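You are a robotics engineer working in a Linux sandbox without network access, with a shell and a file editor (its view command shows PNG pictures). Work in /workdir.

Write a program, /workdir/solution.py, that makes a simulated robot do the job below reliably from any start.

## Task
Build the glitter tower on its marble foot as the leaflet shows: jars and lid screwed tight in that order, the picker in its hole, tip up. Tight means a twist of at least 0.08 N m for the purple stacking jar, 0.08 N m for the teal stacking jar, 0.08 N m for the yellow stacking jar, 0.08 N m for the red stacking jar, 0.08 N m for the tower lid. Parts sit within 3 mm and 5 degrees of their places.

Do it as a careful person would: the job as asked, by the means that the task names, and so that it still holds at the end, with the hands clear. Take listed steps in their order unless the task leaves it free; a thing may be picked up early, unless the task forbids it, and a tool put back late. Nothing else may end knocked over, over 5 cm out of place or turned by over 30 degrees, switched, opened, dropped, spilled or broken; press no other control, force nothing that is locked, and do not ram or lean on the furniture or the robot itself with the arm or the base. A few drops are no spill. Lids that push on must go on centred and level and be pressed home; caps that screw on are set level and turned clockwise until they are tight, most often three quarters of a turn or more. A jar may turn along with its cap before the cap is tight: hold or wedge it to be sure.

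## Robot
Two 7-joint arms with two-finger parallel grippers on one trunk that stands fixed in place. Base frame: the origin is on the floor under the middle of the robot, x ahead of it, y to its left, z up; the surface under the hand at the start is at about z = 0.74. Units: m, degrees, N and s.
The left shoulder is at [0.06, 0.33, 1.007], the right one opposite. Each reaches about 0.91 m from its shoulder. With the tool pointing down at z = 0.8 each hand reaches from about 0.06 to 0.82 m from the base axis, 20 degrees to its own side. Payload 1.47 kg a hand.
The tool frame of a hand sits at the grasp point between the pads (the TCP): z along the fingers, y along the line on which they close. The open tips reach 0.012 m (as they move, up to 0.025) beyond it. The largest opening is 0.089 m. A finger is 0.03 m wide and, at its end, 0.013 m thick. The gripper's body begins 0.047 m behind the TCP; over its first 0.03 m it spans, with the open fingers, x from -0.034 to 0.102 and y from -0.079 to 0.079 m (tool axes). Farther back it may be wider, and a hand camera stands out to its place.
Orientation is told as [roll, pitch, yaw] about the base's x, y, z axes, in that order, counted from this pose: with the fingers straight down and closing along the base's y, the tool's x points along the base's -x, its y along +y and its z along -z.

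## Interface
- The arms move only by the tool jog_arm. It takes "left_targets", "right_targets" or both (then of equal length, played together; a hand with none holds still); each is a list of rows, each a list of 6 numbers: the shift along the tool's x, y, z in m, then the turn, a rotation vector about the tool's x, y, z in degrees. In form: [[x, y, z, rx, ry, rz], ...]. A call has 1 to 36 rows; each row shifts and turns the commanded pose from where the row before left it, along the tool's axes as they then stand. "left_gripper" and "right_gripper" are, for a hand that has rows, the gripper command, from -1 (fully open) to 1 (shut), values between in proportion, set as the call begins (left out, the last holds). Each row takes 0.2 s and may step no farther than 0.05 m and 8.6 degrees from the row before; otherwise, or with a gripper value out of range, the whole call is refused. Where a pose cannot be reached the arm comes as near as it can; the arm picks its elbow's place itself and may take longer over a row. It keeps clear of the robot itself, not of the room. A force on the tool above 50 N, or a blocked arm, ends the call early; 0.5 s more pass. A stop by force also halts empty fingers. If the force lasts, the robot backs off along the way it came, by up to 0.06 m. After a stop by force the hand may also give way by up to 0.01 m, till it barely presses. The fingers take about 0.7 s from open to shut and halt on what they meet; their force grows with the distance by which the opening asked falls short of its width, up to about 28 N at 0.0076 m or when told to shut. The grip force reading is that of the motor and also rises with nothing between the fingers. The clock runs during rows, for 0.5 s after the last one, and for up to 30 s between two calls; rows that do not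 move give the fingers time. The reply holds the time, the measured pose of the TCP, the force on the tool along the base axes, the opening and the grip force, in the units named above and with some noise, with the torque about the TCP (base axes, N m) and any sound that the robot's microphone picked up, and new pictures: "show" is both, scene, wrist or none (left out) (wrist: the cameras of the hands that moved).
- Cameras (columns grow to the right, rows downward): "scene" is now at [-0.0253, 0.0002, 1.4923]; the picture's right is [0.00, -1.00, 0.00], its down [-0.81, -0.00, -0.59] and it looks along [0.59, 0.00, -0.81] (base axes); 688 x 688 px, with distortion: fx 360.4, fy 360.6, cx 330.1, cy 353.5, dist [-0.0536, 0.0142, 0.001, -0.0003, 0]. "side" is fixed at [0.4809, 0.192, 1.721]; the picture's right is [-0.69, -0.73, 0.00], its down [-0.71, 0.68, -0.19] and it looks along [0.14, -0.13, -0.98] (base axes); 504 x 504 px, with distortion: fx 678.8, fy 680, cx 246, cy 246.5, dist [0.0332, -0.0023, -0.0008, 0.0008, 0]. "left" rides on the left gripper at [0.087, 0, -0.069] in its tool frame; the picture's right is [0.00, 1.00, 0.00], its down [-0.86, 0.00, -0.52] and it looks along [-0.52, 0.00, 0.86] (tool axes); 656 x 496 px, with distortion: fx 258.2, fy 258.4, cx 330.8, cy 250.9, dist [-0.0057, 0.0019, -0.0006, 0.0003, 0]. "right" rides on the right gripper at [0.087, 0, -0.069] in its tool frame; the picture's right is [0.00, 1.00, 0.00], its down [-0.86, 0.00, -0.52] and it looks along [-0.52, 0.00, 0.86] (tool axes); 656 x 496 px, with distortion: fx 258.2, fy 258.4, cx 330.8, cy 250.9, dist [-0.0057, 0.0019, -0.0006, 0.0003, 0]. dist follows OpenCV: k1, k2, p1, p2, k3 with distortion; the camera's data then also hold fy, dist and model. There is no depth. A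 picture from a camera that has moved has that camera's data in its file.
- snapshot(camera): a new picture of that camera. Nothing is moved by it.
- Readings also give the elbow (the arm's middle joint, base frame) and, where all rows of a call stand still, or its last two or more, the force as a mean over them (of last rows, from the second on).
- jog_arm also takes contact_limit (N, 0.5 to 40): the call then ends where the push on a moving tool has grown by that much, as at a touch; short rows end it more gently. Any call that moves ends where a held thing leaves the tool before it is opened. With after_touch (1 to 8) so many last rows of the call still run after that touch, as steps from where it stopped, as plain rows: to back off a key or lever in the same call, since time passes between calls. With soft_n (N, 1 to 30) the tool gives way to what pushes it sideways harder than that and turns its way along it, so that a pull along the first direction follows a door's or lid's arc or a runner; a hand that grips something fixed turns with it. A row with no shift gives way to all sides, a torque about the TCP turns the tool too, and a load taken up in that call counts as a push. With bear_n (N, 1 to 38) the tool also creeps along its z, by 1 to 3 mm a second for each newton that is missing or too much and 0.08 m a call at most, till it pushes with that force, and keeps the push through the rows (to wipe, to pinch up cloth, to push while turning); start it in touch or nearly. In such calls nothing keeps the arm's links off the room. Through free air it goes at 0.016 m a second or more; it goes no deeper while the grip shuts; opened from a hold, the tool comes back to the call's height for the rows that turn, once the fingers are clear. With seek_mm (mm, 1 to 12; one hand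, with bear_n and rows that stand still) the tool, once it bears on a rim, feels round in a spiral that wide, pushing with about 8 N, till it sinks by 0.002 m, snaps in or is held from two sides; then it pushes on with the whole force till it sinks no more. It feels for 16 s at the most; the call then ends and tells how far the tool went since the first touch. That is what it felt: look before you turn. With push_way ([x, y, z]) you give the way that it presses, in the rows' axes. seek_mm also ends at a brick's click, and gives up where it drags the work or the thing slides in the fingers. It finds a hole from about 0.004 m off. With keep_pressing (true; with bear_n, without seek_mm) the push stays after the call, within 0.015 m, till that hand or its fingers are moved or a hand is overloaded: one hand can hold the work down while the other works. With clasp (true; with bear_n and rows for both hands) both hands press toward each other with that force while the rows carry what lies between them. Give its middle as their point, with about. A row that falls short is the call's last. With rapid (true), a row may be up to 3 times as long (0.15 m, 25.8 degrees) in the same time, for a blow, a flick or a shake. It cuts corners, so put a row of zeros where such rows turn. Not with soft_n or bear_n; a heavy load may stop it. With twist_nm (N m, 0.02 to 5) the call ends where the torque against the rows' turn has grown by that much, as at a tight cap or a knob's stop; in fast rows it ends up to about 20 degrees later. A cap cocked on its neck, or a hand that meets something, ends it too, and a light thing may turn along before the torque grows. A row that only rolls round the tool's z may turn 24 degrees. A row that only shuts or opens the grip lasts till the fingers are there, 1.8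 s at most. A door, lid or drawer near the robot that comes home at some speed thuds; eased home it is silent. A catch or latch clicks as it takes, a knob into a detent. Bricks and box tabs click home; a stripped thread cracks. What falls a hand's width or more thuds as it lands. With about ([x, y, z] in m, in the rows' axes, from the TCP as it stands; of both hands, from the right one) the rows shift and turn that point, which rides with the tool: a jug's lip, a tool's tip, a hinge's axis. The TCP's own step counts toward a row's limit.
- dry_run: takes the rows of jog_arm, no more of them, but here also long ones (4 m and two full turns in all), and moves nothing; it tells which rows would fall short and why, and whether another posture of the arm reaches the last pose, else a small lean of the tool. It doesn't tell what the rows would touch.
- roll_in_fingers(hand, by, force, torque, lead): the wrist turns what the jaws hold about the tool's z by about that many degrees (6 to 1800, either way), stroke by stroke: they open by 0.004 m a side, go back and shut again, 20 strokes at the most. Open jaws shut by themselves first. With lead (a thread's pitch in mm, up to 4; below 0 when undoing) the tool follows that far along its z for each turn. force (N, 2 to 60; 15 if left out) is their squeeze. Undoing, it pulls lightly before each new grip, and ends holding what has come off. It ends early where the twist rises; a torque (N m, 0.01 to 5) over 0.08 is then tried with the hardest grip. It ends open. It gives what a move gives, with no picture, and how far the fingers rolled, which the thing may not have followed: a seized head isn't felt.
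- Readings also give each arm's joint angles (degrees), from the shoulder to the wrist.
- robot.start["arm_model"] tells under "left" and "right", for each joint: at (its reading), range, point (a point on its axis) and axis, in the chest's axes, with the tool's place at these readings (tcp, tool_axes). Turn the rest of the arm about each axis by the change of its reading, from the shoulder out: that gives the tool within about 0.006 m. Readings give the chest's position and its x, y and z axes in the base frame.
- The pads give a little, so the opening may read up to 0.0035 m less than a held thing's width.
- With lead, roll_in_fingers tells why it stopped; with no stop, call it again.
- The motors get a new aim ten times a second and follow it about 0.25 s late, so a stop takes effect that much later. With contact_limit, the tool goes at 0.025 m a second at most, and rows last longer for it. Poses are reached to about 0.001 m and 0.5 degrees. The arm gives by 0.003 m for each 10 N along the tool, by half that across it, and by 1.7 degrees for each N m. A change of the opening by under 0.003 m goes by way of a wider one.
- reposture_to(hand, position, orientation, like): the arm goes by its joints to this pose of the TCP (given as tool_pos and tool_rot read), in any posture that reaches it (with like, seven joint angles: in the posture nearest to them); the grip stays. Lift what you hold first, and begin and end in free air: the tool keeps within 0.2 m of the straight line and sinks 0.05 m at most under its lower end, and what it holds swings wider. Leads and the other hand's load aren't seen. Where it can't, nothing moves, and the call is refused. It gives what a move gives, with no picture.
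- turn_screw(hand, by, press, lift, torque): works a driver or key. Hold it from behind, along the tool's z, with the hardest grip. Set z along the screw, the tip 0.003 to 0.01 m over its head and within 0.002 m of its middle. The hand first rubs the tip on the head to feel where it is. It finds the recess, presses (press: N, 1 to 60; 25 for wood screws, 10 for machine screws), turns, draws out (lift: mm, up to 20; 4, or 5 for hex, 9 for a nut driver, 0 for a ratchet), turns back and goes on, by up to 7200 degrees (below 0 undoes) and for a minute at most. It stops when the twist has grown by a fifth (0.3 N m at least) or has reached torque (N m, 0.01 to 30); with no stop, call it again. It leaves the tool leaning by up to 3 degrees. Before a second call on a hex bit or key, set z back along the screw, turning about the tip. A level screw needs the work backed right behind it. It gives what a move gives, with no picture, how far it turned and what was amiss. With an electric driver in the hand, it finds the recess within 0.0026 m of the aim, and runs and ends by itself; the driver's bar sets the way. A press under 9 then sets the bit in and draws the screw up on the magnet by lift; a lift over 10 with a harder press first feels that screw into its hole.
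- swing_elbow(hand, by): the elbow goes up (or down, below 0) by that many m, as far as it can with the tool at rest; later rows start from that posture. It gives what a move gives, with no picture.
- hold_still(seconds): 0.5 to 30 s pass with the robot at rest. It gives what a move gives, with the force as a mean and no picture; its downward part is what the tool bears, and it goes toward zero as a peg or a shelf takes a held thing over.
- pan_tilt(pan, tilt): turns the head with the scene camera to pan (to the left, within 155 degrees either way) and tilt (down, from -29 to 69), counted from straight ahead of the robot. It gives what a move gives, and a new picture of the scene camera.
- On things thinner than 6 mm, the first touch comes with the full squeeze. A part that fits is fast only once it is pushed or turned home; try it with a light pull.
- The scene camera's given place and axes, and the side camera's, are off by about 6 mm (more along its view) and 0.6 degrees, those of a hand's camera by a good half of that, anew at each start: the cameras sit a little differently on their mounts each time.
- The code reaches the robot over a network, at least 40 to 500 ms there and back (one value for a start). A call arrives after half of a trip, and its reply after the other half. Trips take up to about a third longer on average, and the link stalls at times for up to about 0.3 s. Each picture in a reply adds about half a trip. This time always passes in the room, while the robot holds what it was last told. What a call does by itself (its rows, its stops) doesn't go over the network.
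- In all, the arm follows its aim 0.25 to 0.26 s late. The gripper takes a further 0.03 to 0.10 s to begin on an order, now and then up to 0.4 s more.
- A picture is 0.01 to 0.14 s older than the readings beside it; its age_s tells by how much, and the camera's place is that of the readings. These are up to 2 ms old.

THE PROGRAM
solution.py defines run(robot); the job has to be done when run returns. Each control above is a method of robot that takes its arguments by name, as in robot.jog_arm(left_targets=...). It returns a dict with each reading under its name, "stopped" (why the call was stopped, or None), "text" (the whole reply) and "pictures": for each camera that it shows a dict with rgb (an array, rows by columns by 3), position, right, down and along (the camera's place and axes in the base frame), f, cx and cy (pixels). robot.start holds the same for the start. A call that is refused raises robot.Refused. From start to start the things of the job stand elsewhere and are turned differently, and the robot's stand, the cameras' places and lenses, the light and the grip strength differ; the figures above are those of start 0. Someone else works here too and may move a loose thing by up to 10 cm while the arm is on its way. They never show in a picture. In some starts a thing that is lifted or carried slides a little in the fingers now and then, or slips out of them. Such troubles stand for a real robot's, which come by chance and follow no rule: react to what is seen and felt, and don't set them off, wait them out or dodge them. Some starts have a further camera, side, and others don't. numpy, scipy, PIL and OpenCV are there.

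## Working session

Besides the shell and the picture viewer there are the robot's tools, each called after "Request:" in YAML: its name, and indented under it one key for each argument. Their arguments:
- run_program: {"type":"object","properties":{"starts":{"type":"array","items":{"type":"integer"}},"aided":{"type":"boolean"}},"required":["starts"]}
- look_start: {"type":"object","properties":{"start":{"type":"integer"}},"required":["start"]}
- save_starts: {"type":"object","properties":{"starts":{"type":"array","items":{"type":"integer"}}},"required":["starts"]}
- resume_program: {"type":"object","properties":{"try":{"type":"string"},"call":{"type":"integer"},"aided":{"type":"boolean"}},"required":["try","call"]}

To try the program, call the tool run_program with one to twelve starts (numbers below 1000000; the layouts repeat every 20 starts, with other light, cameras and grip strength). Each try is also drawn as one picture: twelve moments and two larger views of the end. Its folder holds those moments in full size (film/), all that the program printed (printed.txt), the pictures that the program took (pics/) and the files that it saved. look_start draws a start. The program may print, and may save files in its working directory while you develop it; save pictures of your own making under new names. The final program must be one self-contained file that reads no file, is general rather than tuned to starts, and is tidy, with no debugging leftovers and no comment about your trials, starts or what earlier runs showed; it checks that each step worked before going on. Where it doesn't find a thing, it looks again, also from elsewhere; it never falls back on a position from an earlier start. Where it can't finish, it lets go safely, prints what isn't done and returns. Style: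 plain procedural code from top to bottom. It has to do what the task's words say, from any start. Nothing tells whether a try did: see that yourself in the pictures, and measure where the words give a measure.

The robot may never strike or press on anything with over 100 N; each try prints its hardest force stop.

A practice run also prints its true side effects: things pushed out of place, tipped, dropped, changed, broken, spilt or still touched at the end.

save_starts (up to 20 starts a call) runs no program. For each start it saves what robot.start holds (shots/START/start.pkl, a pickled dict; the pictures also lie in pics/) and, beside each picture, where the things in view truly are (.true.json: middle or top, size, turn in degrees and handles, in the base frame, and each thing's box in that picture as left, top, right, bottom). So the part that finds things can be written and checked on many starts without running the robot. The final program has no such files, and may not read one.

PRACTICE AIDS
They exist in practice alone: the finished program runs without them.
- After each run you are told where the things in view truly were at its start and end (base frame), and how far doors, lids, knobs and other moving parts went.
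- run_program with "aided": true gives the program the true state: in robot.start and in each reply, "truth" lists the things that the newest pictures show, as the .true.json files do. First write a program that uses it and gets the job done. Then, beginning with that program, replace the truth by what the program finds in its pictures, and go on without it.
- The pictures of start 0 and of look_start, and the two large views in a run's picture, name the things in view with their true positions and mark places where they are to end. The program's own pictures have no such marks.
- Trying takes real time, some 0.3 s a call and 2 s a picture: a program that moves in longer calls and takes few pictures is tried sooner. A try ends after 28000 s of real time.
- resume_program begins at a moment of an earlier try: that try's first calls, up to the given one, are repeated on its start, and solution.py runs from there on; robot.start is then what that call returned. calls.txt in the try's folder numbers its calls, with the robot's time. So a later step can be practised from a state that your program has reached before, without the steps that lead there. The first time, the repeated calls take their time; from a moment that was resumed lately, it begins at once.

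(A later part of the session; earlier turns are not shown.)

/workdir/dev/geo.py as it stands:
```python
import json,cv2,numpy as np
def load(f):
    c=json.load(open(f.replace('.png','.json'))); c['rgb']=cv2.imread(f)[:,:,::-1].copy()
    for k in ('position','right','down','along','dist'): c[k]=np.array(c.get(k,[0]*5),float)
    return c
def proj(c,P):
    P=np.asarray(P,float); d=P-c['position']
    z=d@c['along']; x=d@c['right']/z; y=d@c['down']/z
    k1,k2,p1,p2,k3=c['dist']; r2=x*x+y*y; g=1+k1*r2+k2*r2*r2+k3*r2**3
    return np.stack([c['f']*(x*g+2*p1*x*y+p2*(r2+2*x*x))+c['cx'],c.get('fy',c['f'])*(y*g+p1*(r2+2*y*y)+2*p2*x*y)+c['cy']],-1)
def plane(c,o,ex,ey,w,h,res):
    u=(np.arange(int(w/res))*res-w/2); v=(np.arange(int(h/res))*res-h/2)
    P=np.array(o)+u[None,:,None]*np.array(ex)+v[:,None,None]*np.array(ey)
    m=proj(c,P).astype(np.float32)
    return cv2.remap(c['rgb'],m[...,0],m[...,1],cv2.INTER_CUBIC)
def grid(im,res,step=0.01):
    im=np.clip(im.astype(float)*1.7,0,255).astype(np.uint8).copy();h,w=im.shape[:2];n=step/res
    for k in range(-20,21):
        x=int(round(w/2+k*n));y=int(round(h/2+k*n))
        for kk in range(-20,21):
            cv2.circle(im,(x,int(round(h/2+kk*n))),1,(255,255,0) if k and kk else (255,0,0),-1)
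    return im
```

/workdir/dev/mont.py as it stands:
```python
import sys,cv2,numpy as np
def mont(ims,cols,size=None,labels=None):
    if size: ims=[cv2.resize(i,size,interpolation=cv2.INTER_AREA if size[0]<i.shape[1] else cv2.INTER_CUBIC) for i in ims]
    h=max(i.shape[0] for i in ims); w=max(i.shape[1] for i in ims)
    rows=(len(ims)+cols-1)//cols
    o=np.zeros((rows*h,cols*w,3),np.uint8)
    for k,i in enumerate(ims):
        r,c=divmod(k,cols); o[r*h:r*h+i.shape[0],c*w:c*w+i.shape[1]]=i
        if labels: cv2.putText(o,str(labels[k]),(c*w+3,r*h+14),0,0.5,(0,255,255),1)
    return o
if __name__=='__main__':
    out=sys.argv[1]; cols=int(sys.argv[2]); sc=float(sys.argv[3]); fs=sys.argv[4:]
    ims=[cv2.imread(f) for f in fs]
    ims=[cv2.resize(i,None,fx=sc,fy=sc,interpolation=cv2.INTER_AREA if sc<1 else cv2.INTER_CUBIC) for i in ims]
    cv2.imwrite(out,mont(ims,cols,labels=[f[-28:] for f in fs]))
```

View /workdir/start0/pics/000_scene.png

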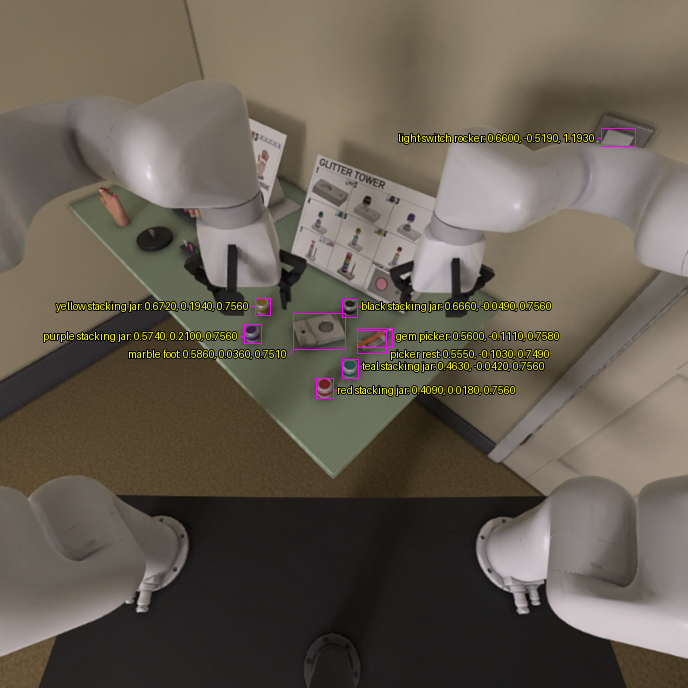

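```bash
cd /workdir && python3 -c "
import json
for s in (27,35,21):
    L=json.load(open(f'runs/013_start{s}/log.json'))
    print(s)
    for e in L: print('  ',e['tag'][:14],e['hand'][0],e['pos'],e['rot'],e['q'],e['time'])
import pickle
S=pickle.load(open('shots/0/start.pkl','rb'))
print(S.keys())
print(json.dumps(S['arm_model']))
"
```

```text
27
   survey r [0.4493, -0.1194, 1.0492] [0.2, 0.1, -15.0] [24.4, -7.2, 3.7, 111.3, 0.7, 75.9, -137.2] 9.1
   survey r [0.5001, -0.1194, 0.9999] [0.0, 0.0, -100.2] [21.0, 2.4, 4.6, 108.7, -0.2, 69.0, -54.1] 12.5
   survey l [0.4825, 0.1611, 1.0821] [0.0, 0.2, 15.1] [105.4, -19.6, -71.3, 102.3, -18.4, 84.7, -127.9] 18.1
   survey l [0.5599, 0.0201, 1.0506] [-0.1, -0.2, 80.1] [173.2, -34.6, -120.3, 71.6, -29.5, 89.4, -51.7] 21.2
   survey l [0.6199, 0.1812, 1.0203] [0.0, -0.2, 160.1] [157.2, -28.9, -128.5, 80.4, -22.5, 81.5, 8.6] 24.3
   survey l [0.5595, 0.2601, 1.0015] [0.0, 0.0, -100.0] [144.7, -7.7, -134.1, 104.7, -5.9, 70.0, 92.4] 28.0
   hover marble f l [0.6554, 0.1294, 0.8454] [0.0, -0.1, -115.2] [165.8, -48.0, -132.8, 82.3, -36.7, 65.7, 103.5] 32.4
   low marble foo l [0.6565, 0.1299, 0.8033] [0.0, -0.1, -115.2] [166.3, -51.7, -134.4, 83.5, -39.5, 61.7, 104.9] 33.7
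   hover black st l [0.6236, -0.0324, 0.9148] [0.1, 3.7, 147.4] [175.4, -72.0, -91.4, 64.5, -74.8, 93.1, 27.8] 40.3
   low black stac l [0.623, -0.0324, 0.8694] [0.0, 3.7, 147.4] [173.5, -76.1, -92.2, 68.7, -78.0, 89.8, 29.6] 41.6
   hover purple s l [0.6485, 0.2916, 0.8238] [0.1, 0.2, 106.9] [130.3, -82.0, -88.1, 91.7, -81.7, 91.4, -30.8] 46.6
   low purple sta l [0.6517, 0.2934, 0.7824] [-0.7, 0.6, 107.1] [129.9, -85.5, -90.9, 92.7, -85.9, 88.0, -30.4] 48.0
   hover teal sta l [0.4573, 0.1354, 0.8232] [0.1, 0.2, 139.3] [128.0, -76.1, -85.7, 127.1, -76.4, 84.8, 34.3] 53.2
   low teal stack l [0.4595, 0.1344, 0.7785] [0.1, 0.1, 139.2] [129.2, -78.4, -91.8, 127.3, -81.8, 81.5, 35.0] 54.5
   hover yellow s l [0.5154, 0.2275, 0.8223] [-0.1, -0.1, -77.5] [118.8, -57.0, -95.7, 123.0, -63.6, 68.4, 157.5] 62.0
   low yellow sta l [0.5185, 0.2267, 0.7821] [0.7, -0.5, -77.4] [121.4, -59.4, -101.4, 123.6, -69.2, 64.3, 159.8] 63.3
   hover red stac l [0.6737, 0.0287, 0.8235] [0.2, 7.2, 153.6] [166.0, -77.0, -99.0, 71.7, -78.2, 79.4, 30.1] 70.6
   low red stacki l [0.6751, 0.0283, 0.7785] [0.2, 7.2, 153.6] [166.3, -80.3, -101.8, 71.9, -80.5, 75.7, 30.6] 71.9
   hover tower li l [0.7453, 0.2646, 0.8058] [0.1, 7.8, 173.7] [145.9, -78.0, -100.8, 71.2, -78.9, 77.0, 29.5] 77.2
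   low tower lid l [0.6988, 0.2419, 0.7661] [0.8, 8.1, 173.9] [139.1, -79.6, -101.5, 86.6, -83.3, 72.5, 38.5] 78.7
   hover gem pick r [0.4625, -0.073, 0.8598] [0.2, 0.0, -35.9] [32.3, 9.4, 0.3, 124.3, 0.0, 46.0, -111.6] 88.8
   low gem picker r [0.4633, -0.0745, 0.8017] [0.0, 0.0, -36.0] [31.7, 16.2, 0.6, 126.5, -0.2, 37.4, -111.5] 90.3
35
   survey r [0.4522, -0.1193, 1.0479] [0.1, -0.1, -15.0] [16.7, -6.9, 10.9, 111.1, 1.3, 75.6, -137.8] 9.1
   survey r [0.4993, -0.1204, 1.0002] [0.1, -0.1, -100.0] [14.2, 2.2, 11.6, 109.0, -0.6, 68.9, -54.0] 13.0
   survey l [0.4794, 0.159, 1.0809] [0.2, 0.1, 15.1] [-88.5, -61.6, 61.5, 98.5, 55.2, 110.2, 174.4] 18.1
   survey l [0.491, 0.1402, 1.0767] [0.1, -0.2, 23.4] [-110.4, -87.4, 41.0, 93.0, 82.6, 138.5, 175.5] 19.3
   survey l [0.4909, 0.1404, 1.0771] [0.1, -0.1, 24.0] [-115.9, -91.6, 34.9, 92.7, 88.7, 144.9, 175.4] 20.3
   survey l [0.4906, 0.1414, 1.0765] [0.1, -0.1, 24.0] [-118.7, -93.5, 31.9, 93.0, 91.7, 148.1, 175.1] 21.2
   hover marble f l [0.4881, 0.188, 0.9844] [0.5, 0.2, 32.3] [-112.7, -104.9, 41.9, 110.1, 88.7, 140.0, 175.4] 24.4
   low marble foo l [0.4878, 0.1884, 0.9709] [0.8, 0.6, 31.9] [-110.6, -105.2, 44.7, 111.3, 88.3, 137.8, 175.2] 25.4
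   hover black st l [0.6334, 0.2368, 1.017] [-0.4, 10.2, -62.1] [-138.8, -88.4, 43.0, 64.6, 99.2, 134.1, 93.4] 31.9
   low black stac l [0.6352, 0.2327, 0.9712] [-0.5, 10.2, -62.1] [-136.3, -95.3, 44.0, 71.2, 101.2, 132.2, 92.9] 33.0
   hover purple s l [0.4927, 0.1568, 1.018] [-1.2, 14.5, -50.0] [-121.3, -99.7, 34.0, 87.2, 86.0, 149.4, 96.7] 37.4
   low purple sta l [0.4928, 0.1564, 0.9722] [-1.2, 14.6, -50.0] [-117.5, -105.6, 38.2, 93.6, 87.6, 146.1, 98.0] 38.6
   hover teal sta l [0.5161, 0.0185, 1.033] [-3.0, 5.8, -6.9] [-109.2, -83.7, 50.8, 75.8, 95.8, 135.7, 168.9] 43.2
   low teal stack l [0.5084, 0.0171, 0.9882] [-3.0, 5.8, -6.9] [-105.3, -90.7, 51.7, 84.4, 97.2, 134.3, 166.8] 44.4
   hover yellow s l [0.3765, 0.0808, 1.0305] [-2.0, 6.1, 0.3] [-86.4, -90.1, 46.2, 109.5, 71.7, 137.2, 157.5] 48.7
   low yellow sta l [0.371, 0.0783, 0.9852] [-2.0, 6.2, 0.3] [-83.2, -96.5, 49.2, 116.4, 75.4, 135.6, 157.9] 49.8
   hover red stac l [0.6187, 0.1077, 1.0147] [-3.1, 5.6, -10.3] [-124.6, -72.1, 70.7, 59.9, 84.3, 121.6, 161.3] 54.7
   low red stacki l [0.6123, 0.1061, 0.9712] [-3.1, 5.6, -10.3] [-119.1, -76.7, 71.6, 69.5, 84.1, 118.0, 158.1] 55.9
   hover tower li l [0.1596, 0.1467, 1.0221] [-7.1, 35.1, -56.6] [-34.0, -64.5, 57.6, 126.2, 25.9, 125.8, 125.7] 62.6
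   low tower lid l [0.1574, 0.1428, 0.9771] [-7.1, 35.2, -56.6] [-30.8, -63.7, 62.1, 132.0, 30.3, 119.8, 129.8] 63.8
   hover gem pick r [0.5099, 0.0444, 0.8622] [-0.1, -0.1, -16.9] [167.8, -58.6, -104.1, 92.7, -58.4, 76.7, -90.5] 73.1
   low gem picker r [0.5111, 0.0458, 0.8019] [-0.1, -0.1, -16.8] [169.2, -63.0, -108.7, 94.3, -63.1, 71.5, -88.7] 74.4
21
   survey r [0.4522, -0.1225, 1.0518] [0.1, -0.2, -14.9] [53.1, -7.9, -23.5, 110.9, -3.3, 76.1, -134.5] 9.7
   survey r [0.5007, -0.1197, 1.0012] [0.0, -0.2, -100.0] [47.0, 2.7, -21.9, 108.3, 1.0, 69.3, -55.2] 13.1
   survey l [0.4808, 0.1601, 1.0794] [-0.1, -0.1, 15.1] [67.3, -6.9, -42.3, 104.1, -4.7, 80.9, -139.0] 18.5
   survey l [0.5612, 0.0184, 1.0491] [-0.1, 0.1, 80.3] [63.2, 29.7, -46.0, 71.9, 21.0, 86.6, -79.8] 21.4
   survey l [0.6195, 0.1815, 1.0201] [0.2, 0.0, 160.0] [57.8, 32.6, -60.7, 80.3, 28.5, 83.3, -22.2] 24.5
   survey l [0.5597, 0.2608, 1.0019] [0.0, 0.2, -100.0] [79.6, 37.8, -91.8, 102.3, 38.1, 81.3, 60.6] 28.2
   hover marble f l [0.6501, 0.2673, 0.8434] [0.2, -0.2, 79.0] [37.8, 37.9, -39.6, 94.2, 27.3, 58.1, -111.7] 36.4
   low marble foo l [0.6506, 0.2674, 0.8007] [0.2, -0.2, 79.0] [36.9, 42.0, -38.0, 95.2, 30.5, 53.8, -113.5] 37.7
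   hover black st l [0.6289, 0.1072, 0.8587] [0.1, 0.1, -87.0] [66.5, 56.3, -68.0, 85.8, 53.1, 74.2, 85.8] 48.1
   low black stac l [0.6286, 0.1107, 0.8144] [0.1, 0.1, -87.0] [66.2, 59.8, -65.9, 87.9, 56.7, 70.4, 83.8] 49.4
   hover purple s l [0.8023, 0.3121, 0.8583] [-0.2, 16.2, 178.5] [27.1, 60.1, -47.5, 63.1, 47.7, 57.3, -20.3] 57.2
   low purple sta l [0.8018, 0.3143, 0.8134] [-0.2, 16.2, 178.5] [27.2, 63.7, -46.7, 64.6, 50.9, 53.3, -22.3] 58.7
   hover teal sta l [0.6575, 0.0292, 0.8556] [-0.1, -0.2, 132.7] [51.0, 54.4, -42.7, 65.6, 35.1, 72.4, -36.6] 64.5
   low teal stack l [0.6564, 0.0269, 0.8115] [-0.2, -0.2, 132.7] [51.7, 57.6, -42.3, 67.9, 37.6, 67.9, -37.7] 65.9
   hover yellow s l [0.8316, 0.2102, 0.8587] [0.0, 25.2, 171.2] [32.4, 62.5, -44.2, 60.7, 50.4, 46.9, -21.6] 72.1
   low yellow sta l [0.8304, 0.2114, 0.8146] [0.0, 25.2, 171.2] [32.7, 66.3, -43.9, 61.7, 54.4, 43.4, -24.0] 73.5
   hover red stac l [0.4434, 0.0235, 0.8568] [0.0, 0.1, 124.2] [89.6, 19.8, -53.7, 120.7, 21.2, 49.1, -32.4] 79.7
   low red stacki l [0.4416, 0.0248, 0.8125] [0.0, 0.1, 124.2] [86.8, 25.3, -49.9, 122.6, 28.2, 44.0, -37.1] 81.0
   hover tower li l [0.5163, 0.1813, 0.8382] [-0.1, 0.1, -155.8] [77.3, 25.2, -62.2, 123.3, 30.1, 48.5, 20.7] 87.4
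   low tower lid l [0.5161, 0.1809, 0.7922] [0.0, 0.1, -155.8] [72.2, 30.9, -55.7, 124.0, 37.6, 43.9, 15.9] 89.4
   hover gem pick r [0.574, -0.0196, 0.8599] [-0.1, 0.0, -45.0] [58.5, 36.1, -34.7, 91.4, 22.8, 59.8, -117.8] 99.3
   low gem picker r [0.5731, -0.0189, 0.8006] [-0.1, 0.0, -45.0] [56.5, 40.7, -31.2, 93.9, 25.0, 52.7, -119.0] 100.8
dict_keys(['stopped', 'text', 'time_s', 'left_tool_pos', 'left_tool_rot', 'left_contact_force', 'left_torque', 'left_grip_width', 'left_gripper_force', 'left_joint angles', 'left_elbow', 'right_tool_pos', 'right_tool_rot', 'right_contact_force', 'right_torque', 'right_grip_width', 'right_gripper_force', 'right_joint angles', 'right_elbow', 'chest position', 'chest axes', 'head pan, tilt', 'pictures', 'arm_model'])
{"left": {"at": [43.61, -20.26, -8.1, 117.1, -2.83, 82.97, -143.66], "range": [[-175.0, 175.0], [-116.0, 118.0], [-175.0, 175.0], [-3.0, 181.0], [-175.0, 175.0], [-95.0, 178.0], [-175.0, 175.0]], "point": [[0.06, 0.33, 0.0], [0.06, 0.33, 0.0], [-0.0135, 0.4, 0.2749], [0.027, 0.3717, 0.2929], [0.3106, 0.1677, 0.3278], [0.3106, 0.1677, 0.3278], [0.3719, 0.1227, 0.2308]], "axis": [[0.0, 0.0, -1.0], [0.6898, 0.724, 0.0], [0.2507, -0.2388, -0.9381], [0.5871, 0.808, -0.0488], [-0.7994, 0.5882, 0.1223], [0.5927, 0.8054, 0.0001], [-0.0001, -0.0001, 1.0]], "slides": [false, false, false, false, false, false, false], "tcp": [0.3719, 0.1227, 0.081], "tool_axes": [[-1.0, 0.0002, -0.0001], [0.0002, 1.0, 0.0001], [0.0001, 0.0001, -1.0]]}, "right": {"at": [66.11, -20.66, -37.84, 123.51, -13.05, 73.48, -146.13], "range": [[-175.0, 175.0], [-116.0, 118.0], [-175.0, 175.0], [-3.0, 181.0], [-175.0, 175.0], [-95.0, 178.0], [-175.0, 175.0]], "point": [[0.06, -0.33, 0.0], [0.06, -0.33, 0.0], [0.0181, -0.4245, 0.2742], [0.0633, -0.4021, 0.2888],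 [0.3635, -0.2217, 0.2638], [0.3635, -0.2217, 0.2638], [0.4266, -0.1793, 0.1668]], "axis": [[0.0, 0.0, 1.0], [-0.9143, 0.405, 0.0], [-0.1429, -0.3226, 0.9357], [-0.4895, 0.8447, 0.2165], [0.7961, 0.5342, -0.2843], [-0.5572, 0.8304, 0.0], [0.0001, 0.0001, -1.0]], "slides": [false, false, false, false, false, false, false], "tcp": [0.4266, -0.1793, 0.017], "tool_axes": [[-1.0, 0.0002, -0.0001], [0.0002, 1.0, 0.0001], [0.0001, 0.0001, -1.0]]}}
```

```bash
cd /workdir && ls runs/013_start21/pics | grep png | tr '\n' ' ' && cd runs/013_start21/pics && fs=$(ls *.png | sed -n '5,11p') && python3 /workdir/dev/mont.py /workdir/v/a.png 3 0.8 $(ls *.png | sed -n '5,10p') && python3 /workdir/dev/mont.py /workdir/v/b.png 3 0.8 $(ls *.png | sed -n '12,17p')
```

```text
000_left.png 000_right.png 000_scene.png 000_side.png 003_scene.png 004_right.png 005_right.png 008_left.png 010_left.png 011_left.png 013_left.png 017_left.png 018_left.png 023_left.png 024_left.png 028_left.png 029_left.png 033_left.png 034_left.png 038_left.png 040_left.png 044_left.png 045_left.png 049_left.png 050_left.png 056_right.png 057_right.png 
```

View /workdir/v/a.png

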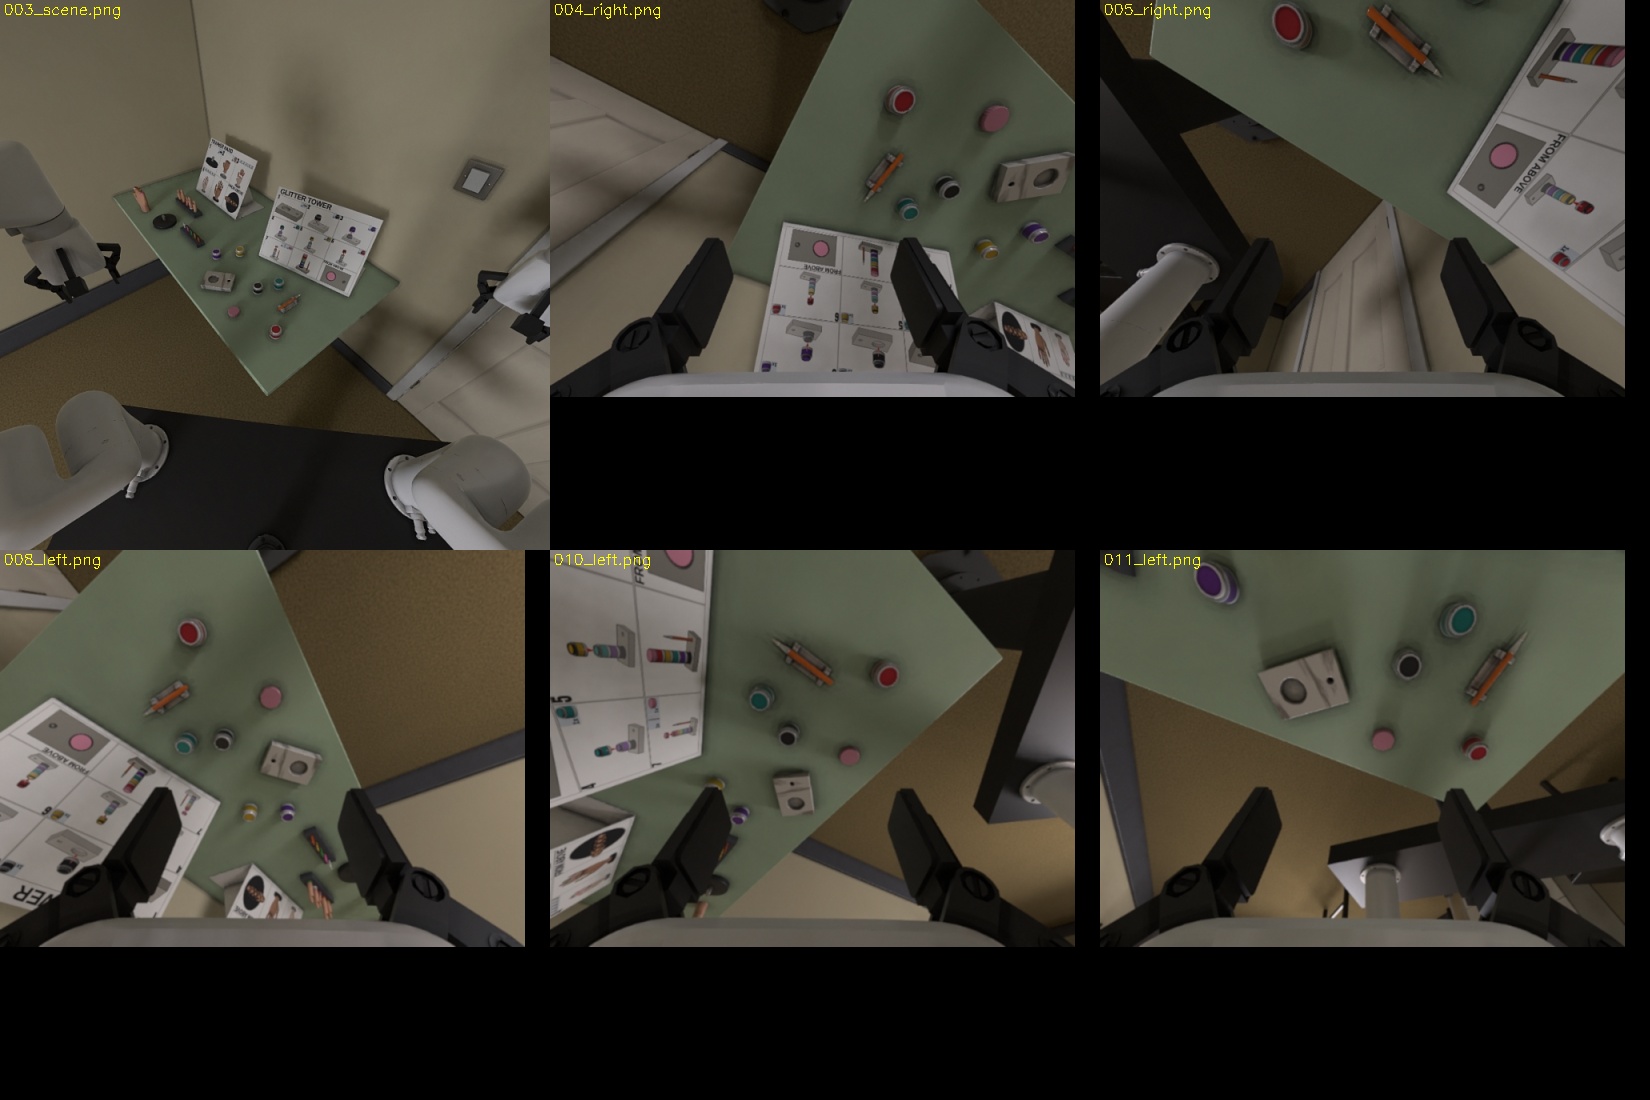

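View /workdir/v/b.png

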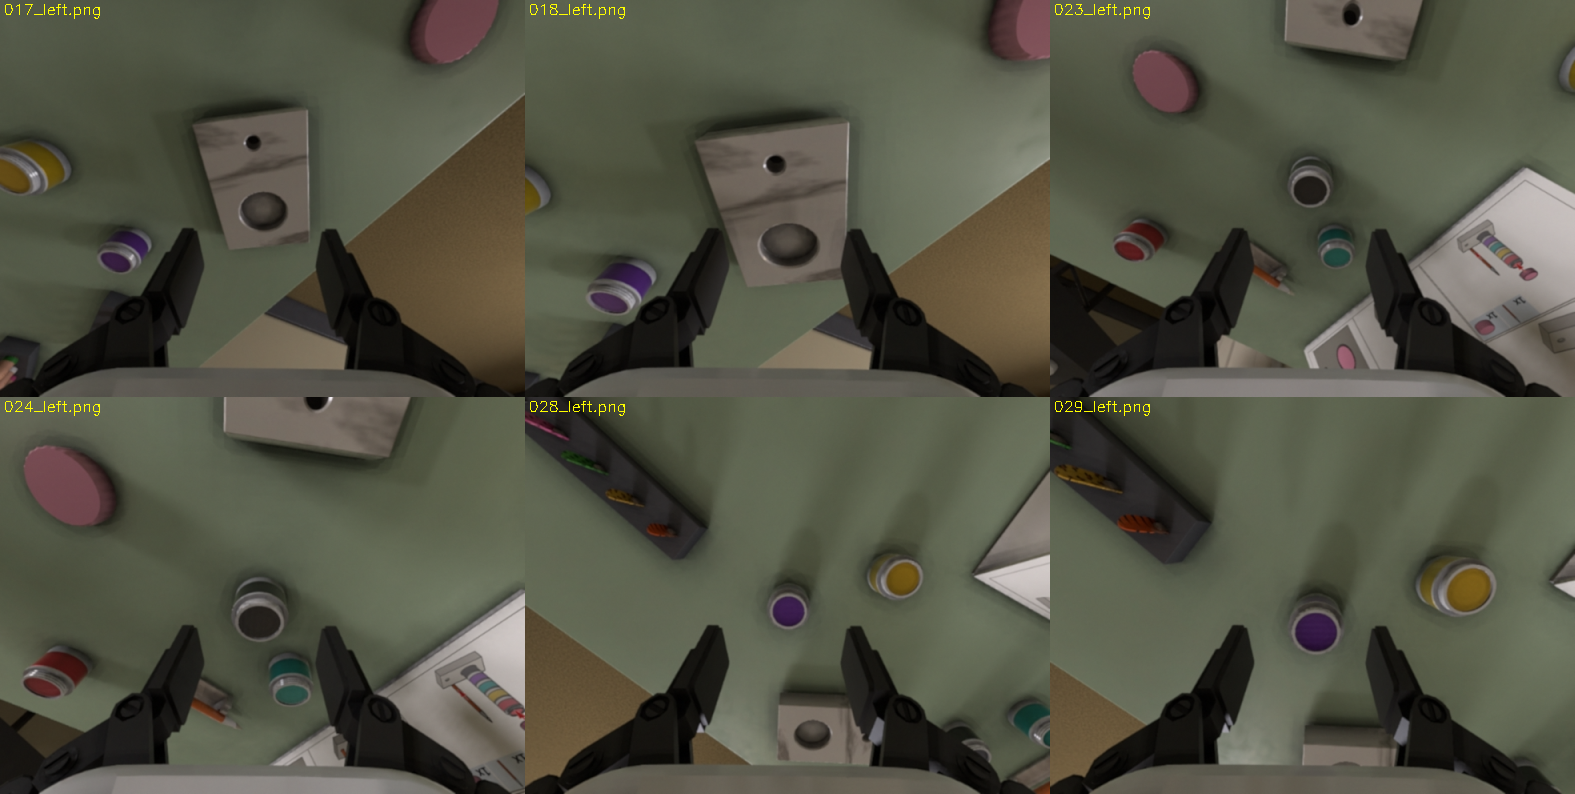

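```bash
cd /workdir && cat > dev/data.py <<'EOF'
import json,glob,cv2,numpy as np,sys
sys.path.insert(0,'/workdir/dev')
from geo import load,proj
RUNS=sorted(glob.glob('/workdir/runs/012_*')+glob.glob('/workdir/runs/013_*'))
def entries(run):
    L=json.load(open(run+'/log.json'))
    fs=[f for f in sorted(glob.glob(run+'/pics/*.png')) if '/000_' not in f]
    sc=[f for f in fs if 'scene' in f.split('/')[-1]]; fs=[f for f in fs if f not in sc]
    assert len(fs)==len(L)
    for f,e in zip(fs,L):
        e['file']=f; e['T']={t['name']:t for t in e['truth']}
    return sc[0],L
EOF
cat > dev/col.py <<'EOF'
from data import *
import collections
D=collections.defaultdict(list); TC=[]
def tablecol(c):
    g=np.stack(np.meshgrid(np.arange(.35,.85,.005),np.arange(-.2,.4,.005),[.74],indexing='ij'),-1)[:,:,0]
    d=(g-c['position'])@c['along']
    m=proj(c,g).astype(np.float32)
    im=cv2.remap(cv2.blur(c['rgb'],(3,3)),m[...,0],m[...,1],cv2.INTER_LINEAR).reshape(-1,3).astype(float)
    im=im[(im.min(1)>25)&(d.ravel()>0.03)]
    l=np.log(im); ch=np.c_[l[:,0]-l[:,1],l[:,2]-l[:,1]]
    gr=ch.sum(1)
    sel=(ch[:,0]<0.02)&(ch[:,1]<-0.0)
    H,ex,ey=np.histogram2d(*ch.T,bins=60,range=[[-.6,.6]]*2); H=cv2.GaussianBlur(H,(0,0),1)
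    i,j=np.unravel_index(H.argmax(),H.shape)
    pk=np.array([ex[i]+.01,ey[j]+.01]); near=np.linalg.norm(ch-pk,axis=1)<.06
    return np.median(im[near],0),near.mean()
for run in RUNS:
    sc,L=entries(run)
    T0={}
    for e in L[:6]: T0.update(e['T'])
    items=[(sc,T0,'scene')]+[(e['file'],e['T'],e['tag']) for e in L]
    row=[]
    for f,T,tag in items:
        c=load(f); t,fr=tablecol(c); TC.append((run[-7:],f[-13:-4],t,fr))
        for n,x in T.items():
            if not('jar' in n or 'lid' in n or n=='gem picker' or 'foot' in n): continue
            p=np.array(x['centre']); p[2]=x['foot_top_z'][1]
            if 'foot' in n: p[:2]+=.018*np.array([np.cos(np.radians(x['yaw'])),np.sin(np.radians(x['yaw']))])
            u,v=proj(c,p)
            if not(5<u<c['rgb'].shape[1]-5 and 5<v<(280 if tag!='scene' else 600)): continue
            col=np.median(c['rgb'][int(v)-1:int(v)+2,int(u)-1:int(u)+2].reshape(-1,3),0)
            l=np.log((col+4)/(t+4)); D[n].append([l[0]-l[1],l[2]-l[1],l.mean()])
for n,v in D.items():
    v=np.array(v); print(n,len(v)); print('   ',np.percentile(v,[2,10,50,90,98],axis=0).round(2).T.tolist())
t=np.array([x[2] for x in TC]); l=np.log(t); ch=np.c_[l[:,0]-l[:,1],l[:,2]-l[:,1],t[:,1]]
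print(np.percentile(ch,[0,2,10,50,90,98,100],axis=0).round(2).T)
for x,c in zip(TC,ch):
    if c[0]>-.03 or x[3]<.3: print(x,c.round(2))
EOF
cd dev && python3 col.py
```

```text
marble foot 112
    [[0.13, 0.13, 0.15, 0.17, 0.19], [0.01, 0.04, 0.09, 0.12, 0.13], [-0.39, -0.3, -0.02, 0.18, 0.23]]
black stacking jar 113
    [[0.03, 0.11, 0.15, 0.2, 0.23], [-0.05, 0.04, 0.1, 0.18, 0.21], [-1.54, -1.37, -1.13, -0.79, -0.01]]
gem picker 124
    [[0.0, 0.18, 0.69, 0.82, 0.84], [-1.21, -1.01, -0.45, 0.01, 0.1], [-0.75, -0.59, -0.35, -0.09, 0.07]]
purple stacking jar 95
    [[0.11, 0.52, 0.68, 0.8, 0.83], [0.19, 0.81, 1.04, 1.15, 1.22], [-0.92, -0.76, -0.55, -0.32, 0.03]]
teal stacking jar 107
    [[-1.31, -1.18, -0.93, -0.61, -0.02], [0.05, 0.07, 0.11, 0.15, 0.17], [-0.98, -0.91, -0.64, -0.37, -0.06]]
yellow stacking jar 99
    [[0.14, 0.27, 0.33, 0.35, 0.37], [-1.85, -1.73, -1.21, -0.41, -0.0], [-0.93, -0.85, -0.53, -0.18, 0.06]]
red stacking jar 112
    [[0.2, 1.07, 1.29, 1.49, 1.61], [0.09, 0.13, 0.22, 0.3, 0.33], [-1.08, -0.98, -0.69, -0.37, 0.05]]
tower lid 86
    [[0.36, 0.47, 0.5, 0.52, 0.53], [0.16, 0.25, 0.28, 0.3, 0.31], [-0.2, -0.15, -0.01, 0.07, 0.11]]
[[-3.8000e-01 -1.5000e-01 -1.2000e-01 -9.0000e-02 -3.0000e-02 -0.0000e+00
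   2.2000e-01]
 [-5.4000e-01 -3.2000e-01 -2.9000e-01 -2.4000e-01 -1.7000e-01 -8.0000e-02
  -3.0000e-02]
 [ 6.5000e+01  7.2420e+01  8.1100e+01  9.3000e+01  1.0500e+02  1.1658e+02
   1.5300e+02]]
('_start4', '004_right', array([97., 98., 74.]), np.float64(0.5982578730736097)) [-1.0e-02 -2.8e-01  9.8e+01]
('_start4', '005_right', array([102., 104.,  79.]), np.float64(0.7401960784313726)) [-2.00e-02 -2.70e-01  1.04e+02]
('_start4', '/047_left', array([100., 103.,  76.]), np.float64(0.6612781954887218)) [-3.00e-02 -3.00e-01  1.03e+02]
('_start4', '053_right', array([96., 98., 74.]), np.float64(0.7416353197386656)) [-2.0e-02 -2.8e-01  9.8e+01]
('_start4', '054_right', array([102., 103.,  78.]), np.float64(0.7089442815249267)) [-1.00e-02 -2.80e-01  1.03e+02]
('_start8', '004_scene', array([93., 91., 65.]), np.float64(0.6205599300087489)) [ 2.0e-02 -3.4e-01  9.1e+01]
('start22', '/018_left', array([109., 113., 109.]), np.float64(0.26285632430883826)) [-4.00e-02 -4.00e-02  1.13e+02]
('start22', '/033_left', array([102., 104.,  98.]), np.float64(0.32357686102788663)) [-2.00e-02 -6.00e-02  1.04e+02]
('start22', '/042_left', array([110., 111., 107.]), np.float64(0.2986072423398329)) [-1.00e-02 -4.00e-02  1.11e+02]
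('start22', '/043_left', array([116., 117., 113.]), np.float64(0.3137741046831956)) [-1.00e-02 -3.00e-02  1.17e+02]
('start22', '/048_left', array([85., 87., 79.]), np.float64(0.34353949785670546)) [-2.0e-02 -1.0e-01  8.7e+01]
('start27', '/037_left', array([154., 153., 149.]), np.float64(0.36722272317403065)) [ 1.00e-02 -3.00e-02  1.53e+02]
('start27', '/038_left', array([143., 142., 138.]), np.float64(0.4155781325592646)) [ 1.00e-02 -3.00e-02  1.42e+02]
('start29', '003_scene', array([90., 92., 71.]), np.float64(0.5991332611050921)) [-2.0e-02 -2.6e-01  9.2e+01]
('start29', '/010_left', array([95., 97., 74.]), np.float64(0.6154266460249522)) [-2.0e-02 -2.7e-01  9.7e+01]
('start29', '/011_left', array([107., 109.,  83.]), np.float64(0.6383897199076398)) [-2.00e-02 -2.70e-01  1.09e+02]
('start29', '/013_left', array([96., 98., 75.]), np.float64(0.6109107303877367)) [-2.0e-02 -2.7e-01  9.8e+01]
('start29', '/017_left', array([101., 103.,  81.]), np.float64(0.57744893035226)) [-2.00e-02 -2.40e-01  1.03e+02]
('start29', '/018_left', array([97., 99., 77.]), np.float64(0.5489076953355638)) [-2.0e-02 -2.5e-01  9.9e+01]
('start29', '/027_left', array([87., 89., 68.]), np.float64(0.5588077624102069)) [-2.0e-02 -2.7e-01  8.9e+01]
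('start29', '/028_left', array([87., 89., 68.]), np.float64(0.43572665512188624)) [-2.0e-02 -2.7e-01  8.9e+01]
('start29', '/032_left', array([112., 115.,  88.]), np.float64(0.5392618552184865)) [-3.00e-02 -2.70e-01  1.15e+02]
('start29', '/033_left', array([95., 97., 75.]), np.float64(0.47413793103448276)) [-2.0e-02 -2.6e-01  9.7e+01]
('start29', '/042_left', array([103., 105.,  81.]), np.float64(0.5396807297605474)) [-2.00e-02 -2.60e-01  1.05e+02]
('start29', '/043_left', array([95., 97., 76.]), np.float64(0.48552845528455285)) [-2.0e-02 -2.4e-01  9.7e+01]
('start30', '004_right', array([69., 70., 50.]), np.float64(0.6198217094913476)) [-1.0e-02 -3.4e-01  7.0e+01]
('start30', '005_right', array([73., 74., 54.]), np.float64(0.6716006021073758)) [-1.0e-02 -3.2e-01  7.4e+01]
('start30', '054_right', array([72., 72., 52.]), np.float64(0.6231656184486373)) [ 0.   -0.33 72.  ]
('start30', '055_right', array([68., 68., 49.]), np.float64(0.6419781221513218)) [ 0.   -0.33 68.  ]
('start31', '/044_left', array([93., 82., 59.]), np.float64(0.287180910099889)) [ 0.13 -0.33 82.  ]
('start35', '/048_left', array([81., 65., 38.]), np.float64(0.4277602523659306)) [ 0.22 -0.54 65.  ]
```

```bash
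cd /workdir && python3 dev/mont.py v/a.png 3 0.8 runs/013_start22/pics/{008,010,018,033,043}_left.png runs/013_start27/pics/037_left.png 2>&1; ls runs/013_start22/pics | grep png | tr '\n' ' '
```

```text
000_left.png 000_right.png 000_scene.png 000_side.png 003_scene.png 004_right.png 005_right.png 008_left.png 010_left.png 011_left.png 013_left.png 017_left.png 018_left.png 022_left.png 023_left.png 027_left.png 028_left.png 032_left.png 033_left.png 037_left.png 038_left.png 042_left.png 043_left.png 047_left.png 048_left.png 053_right.png 054_right.png 
```

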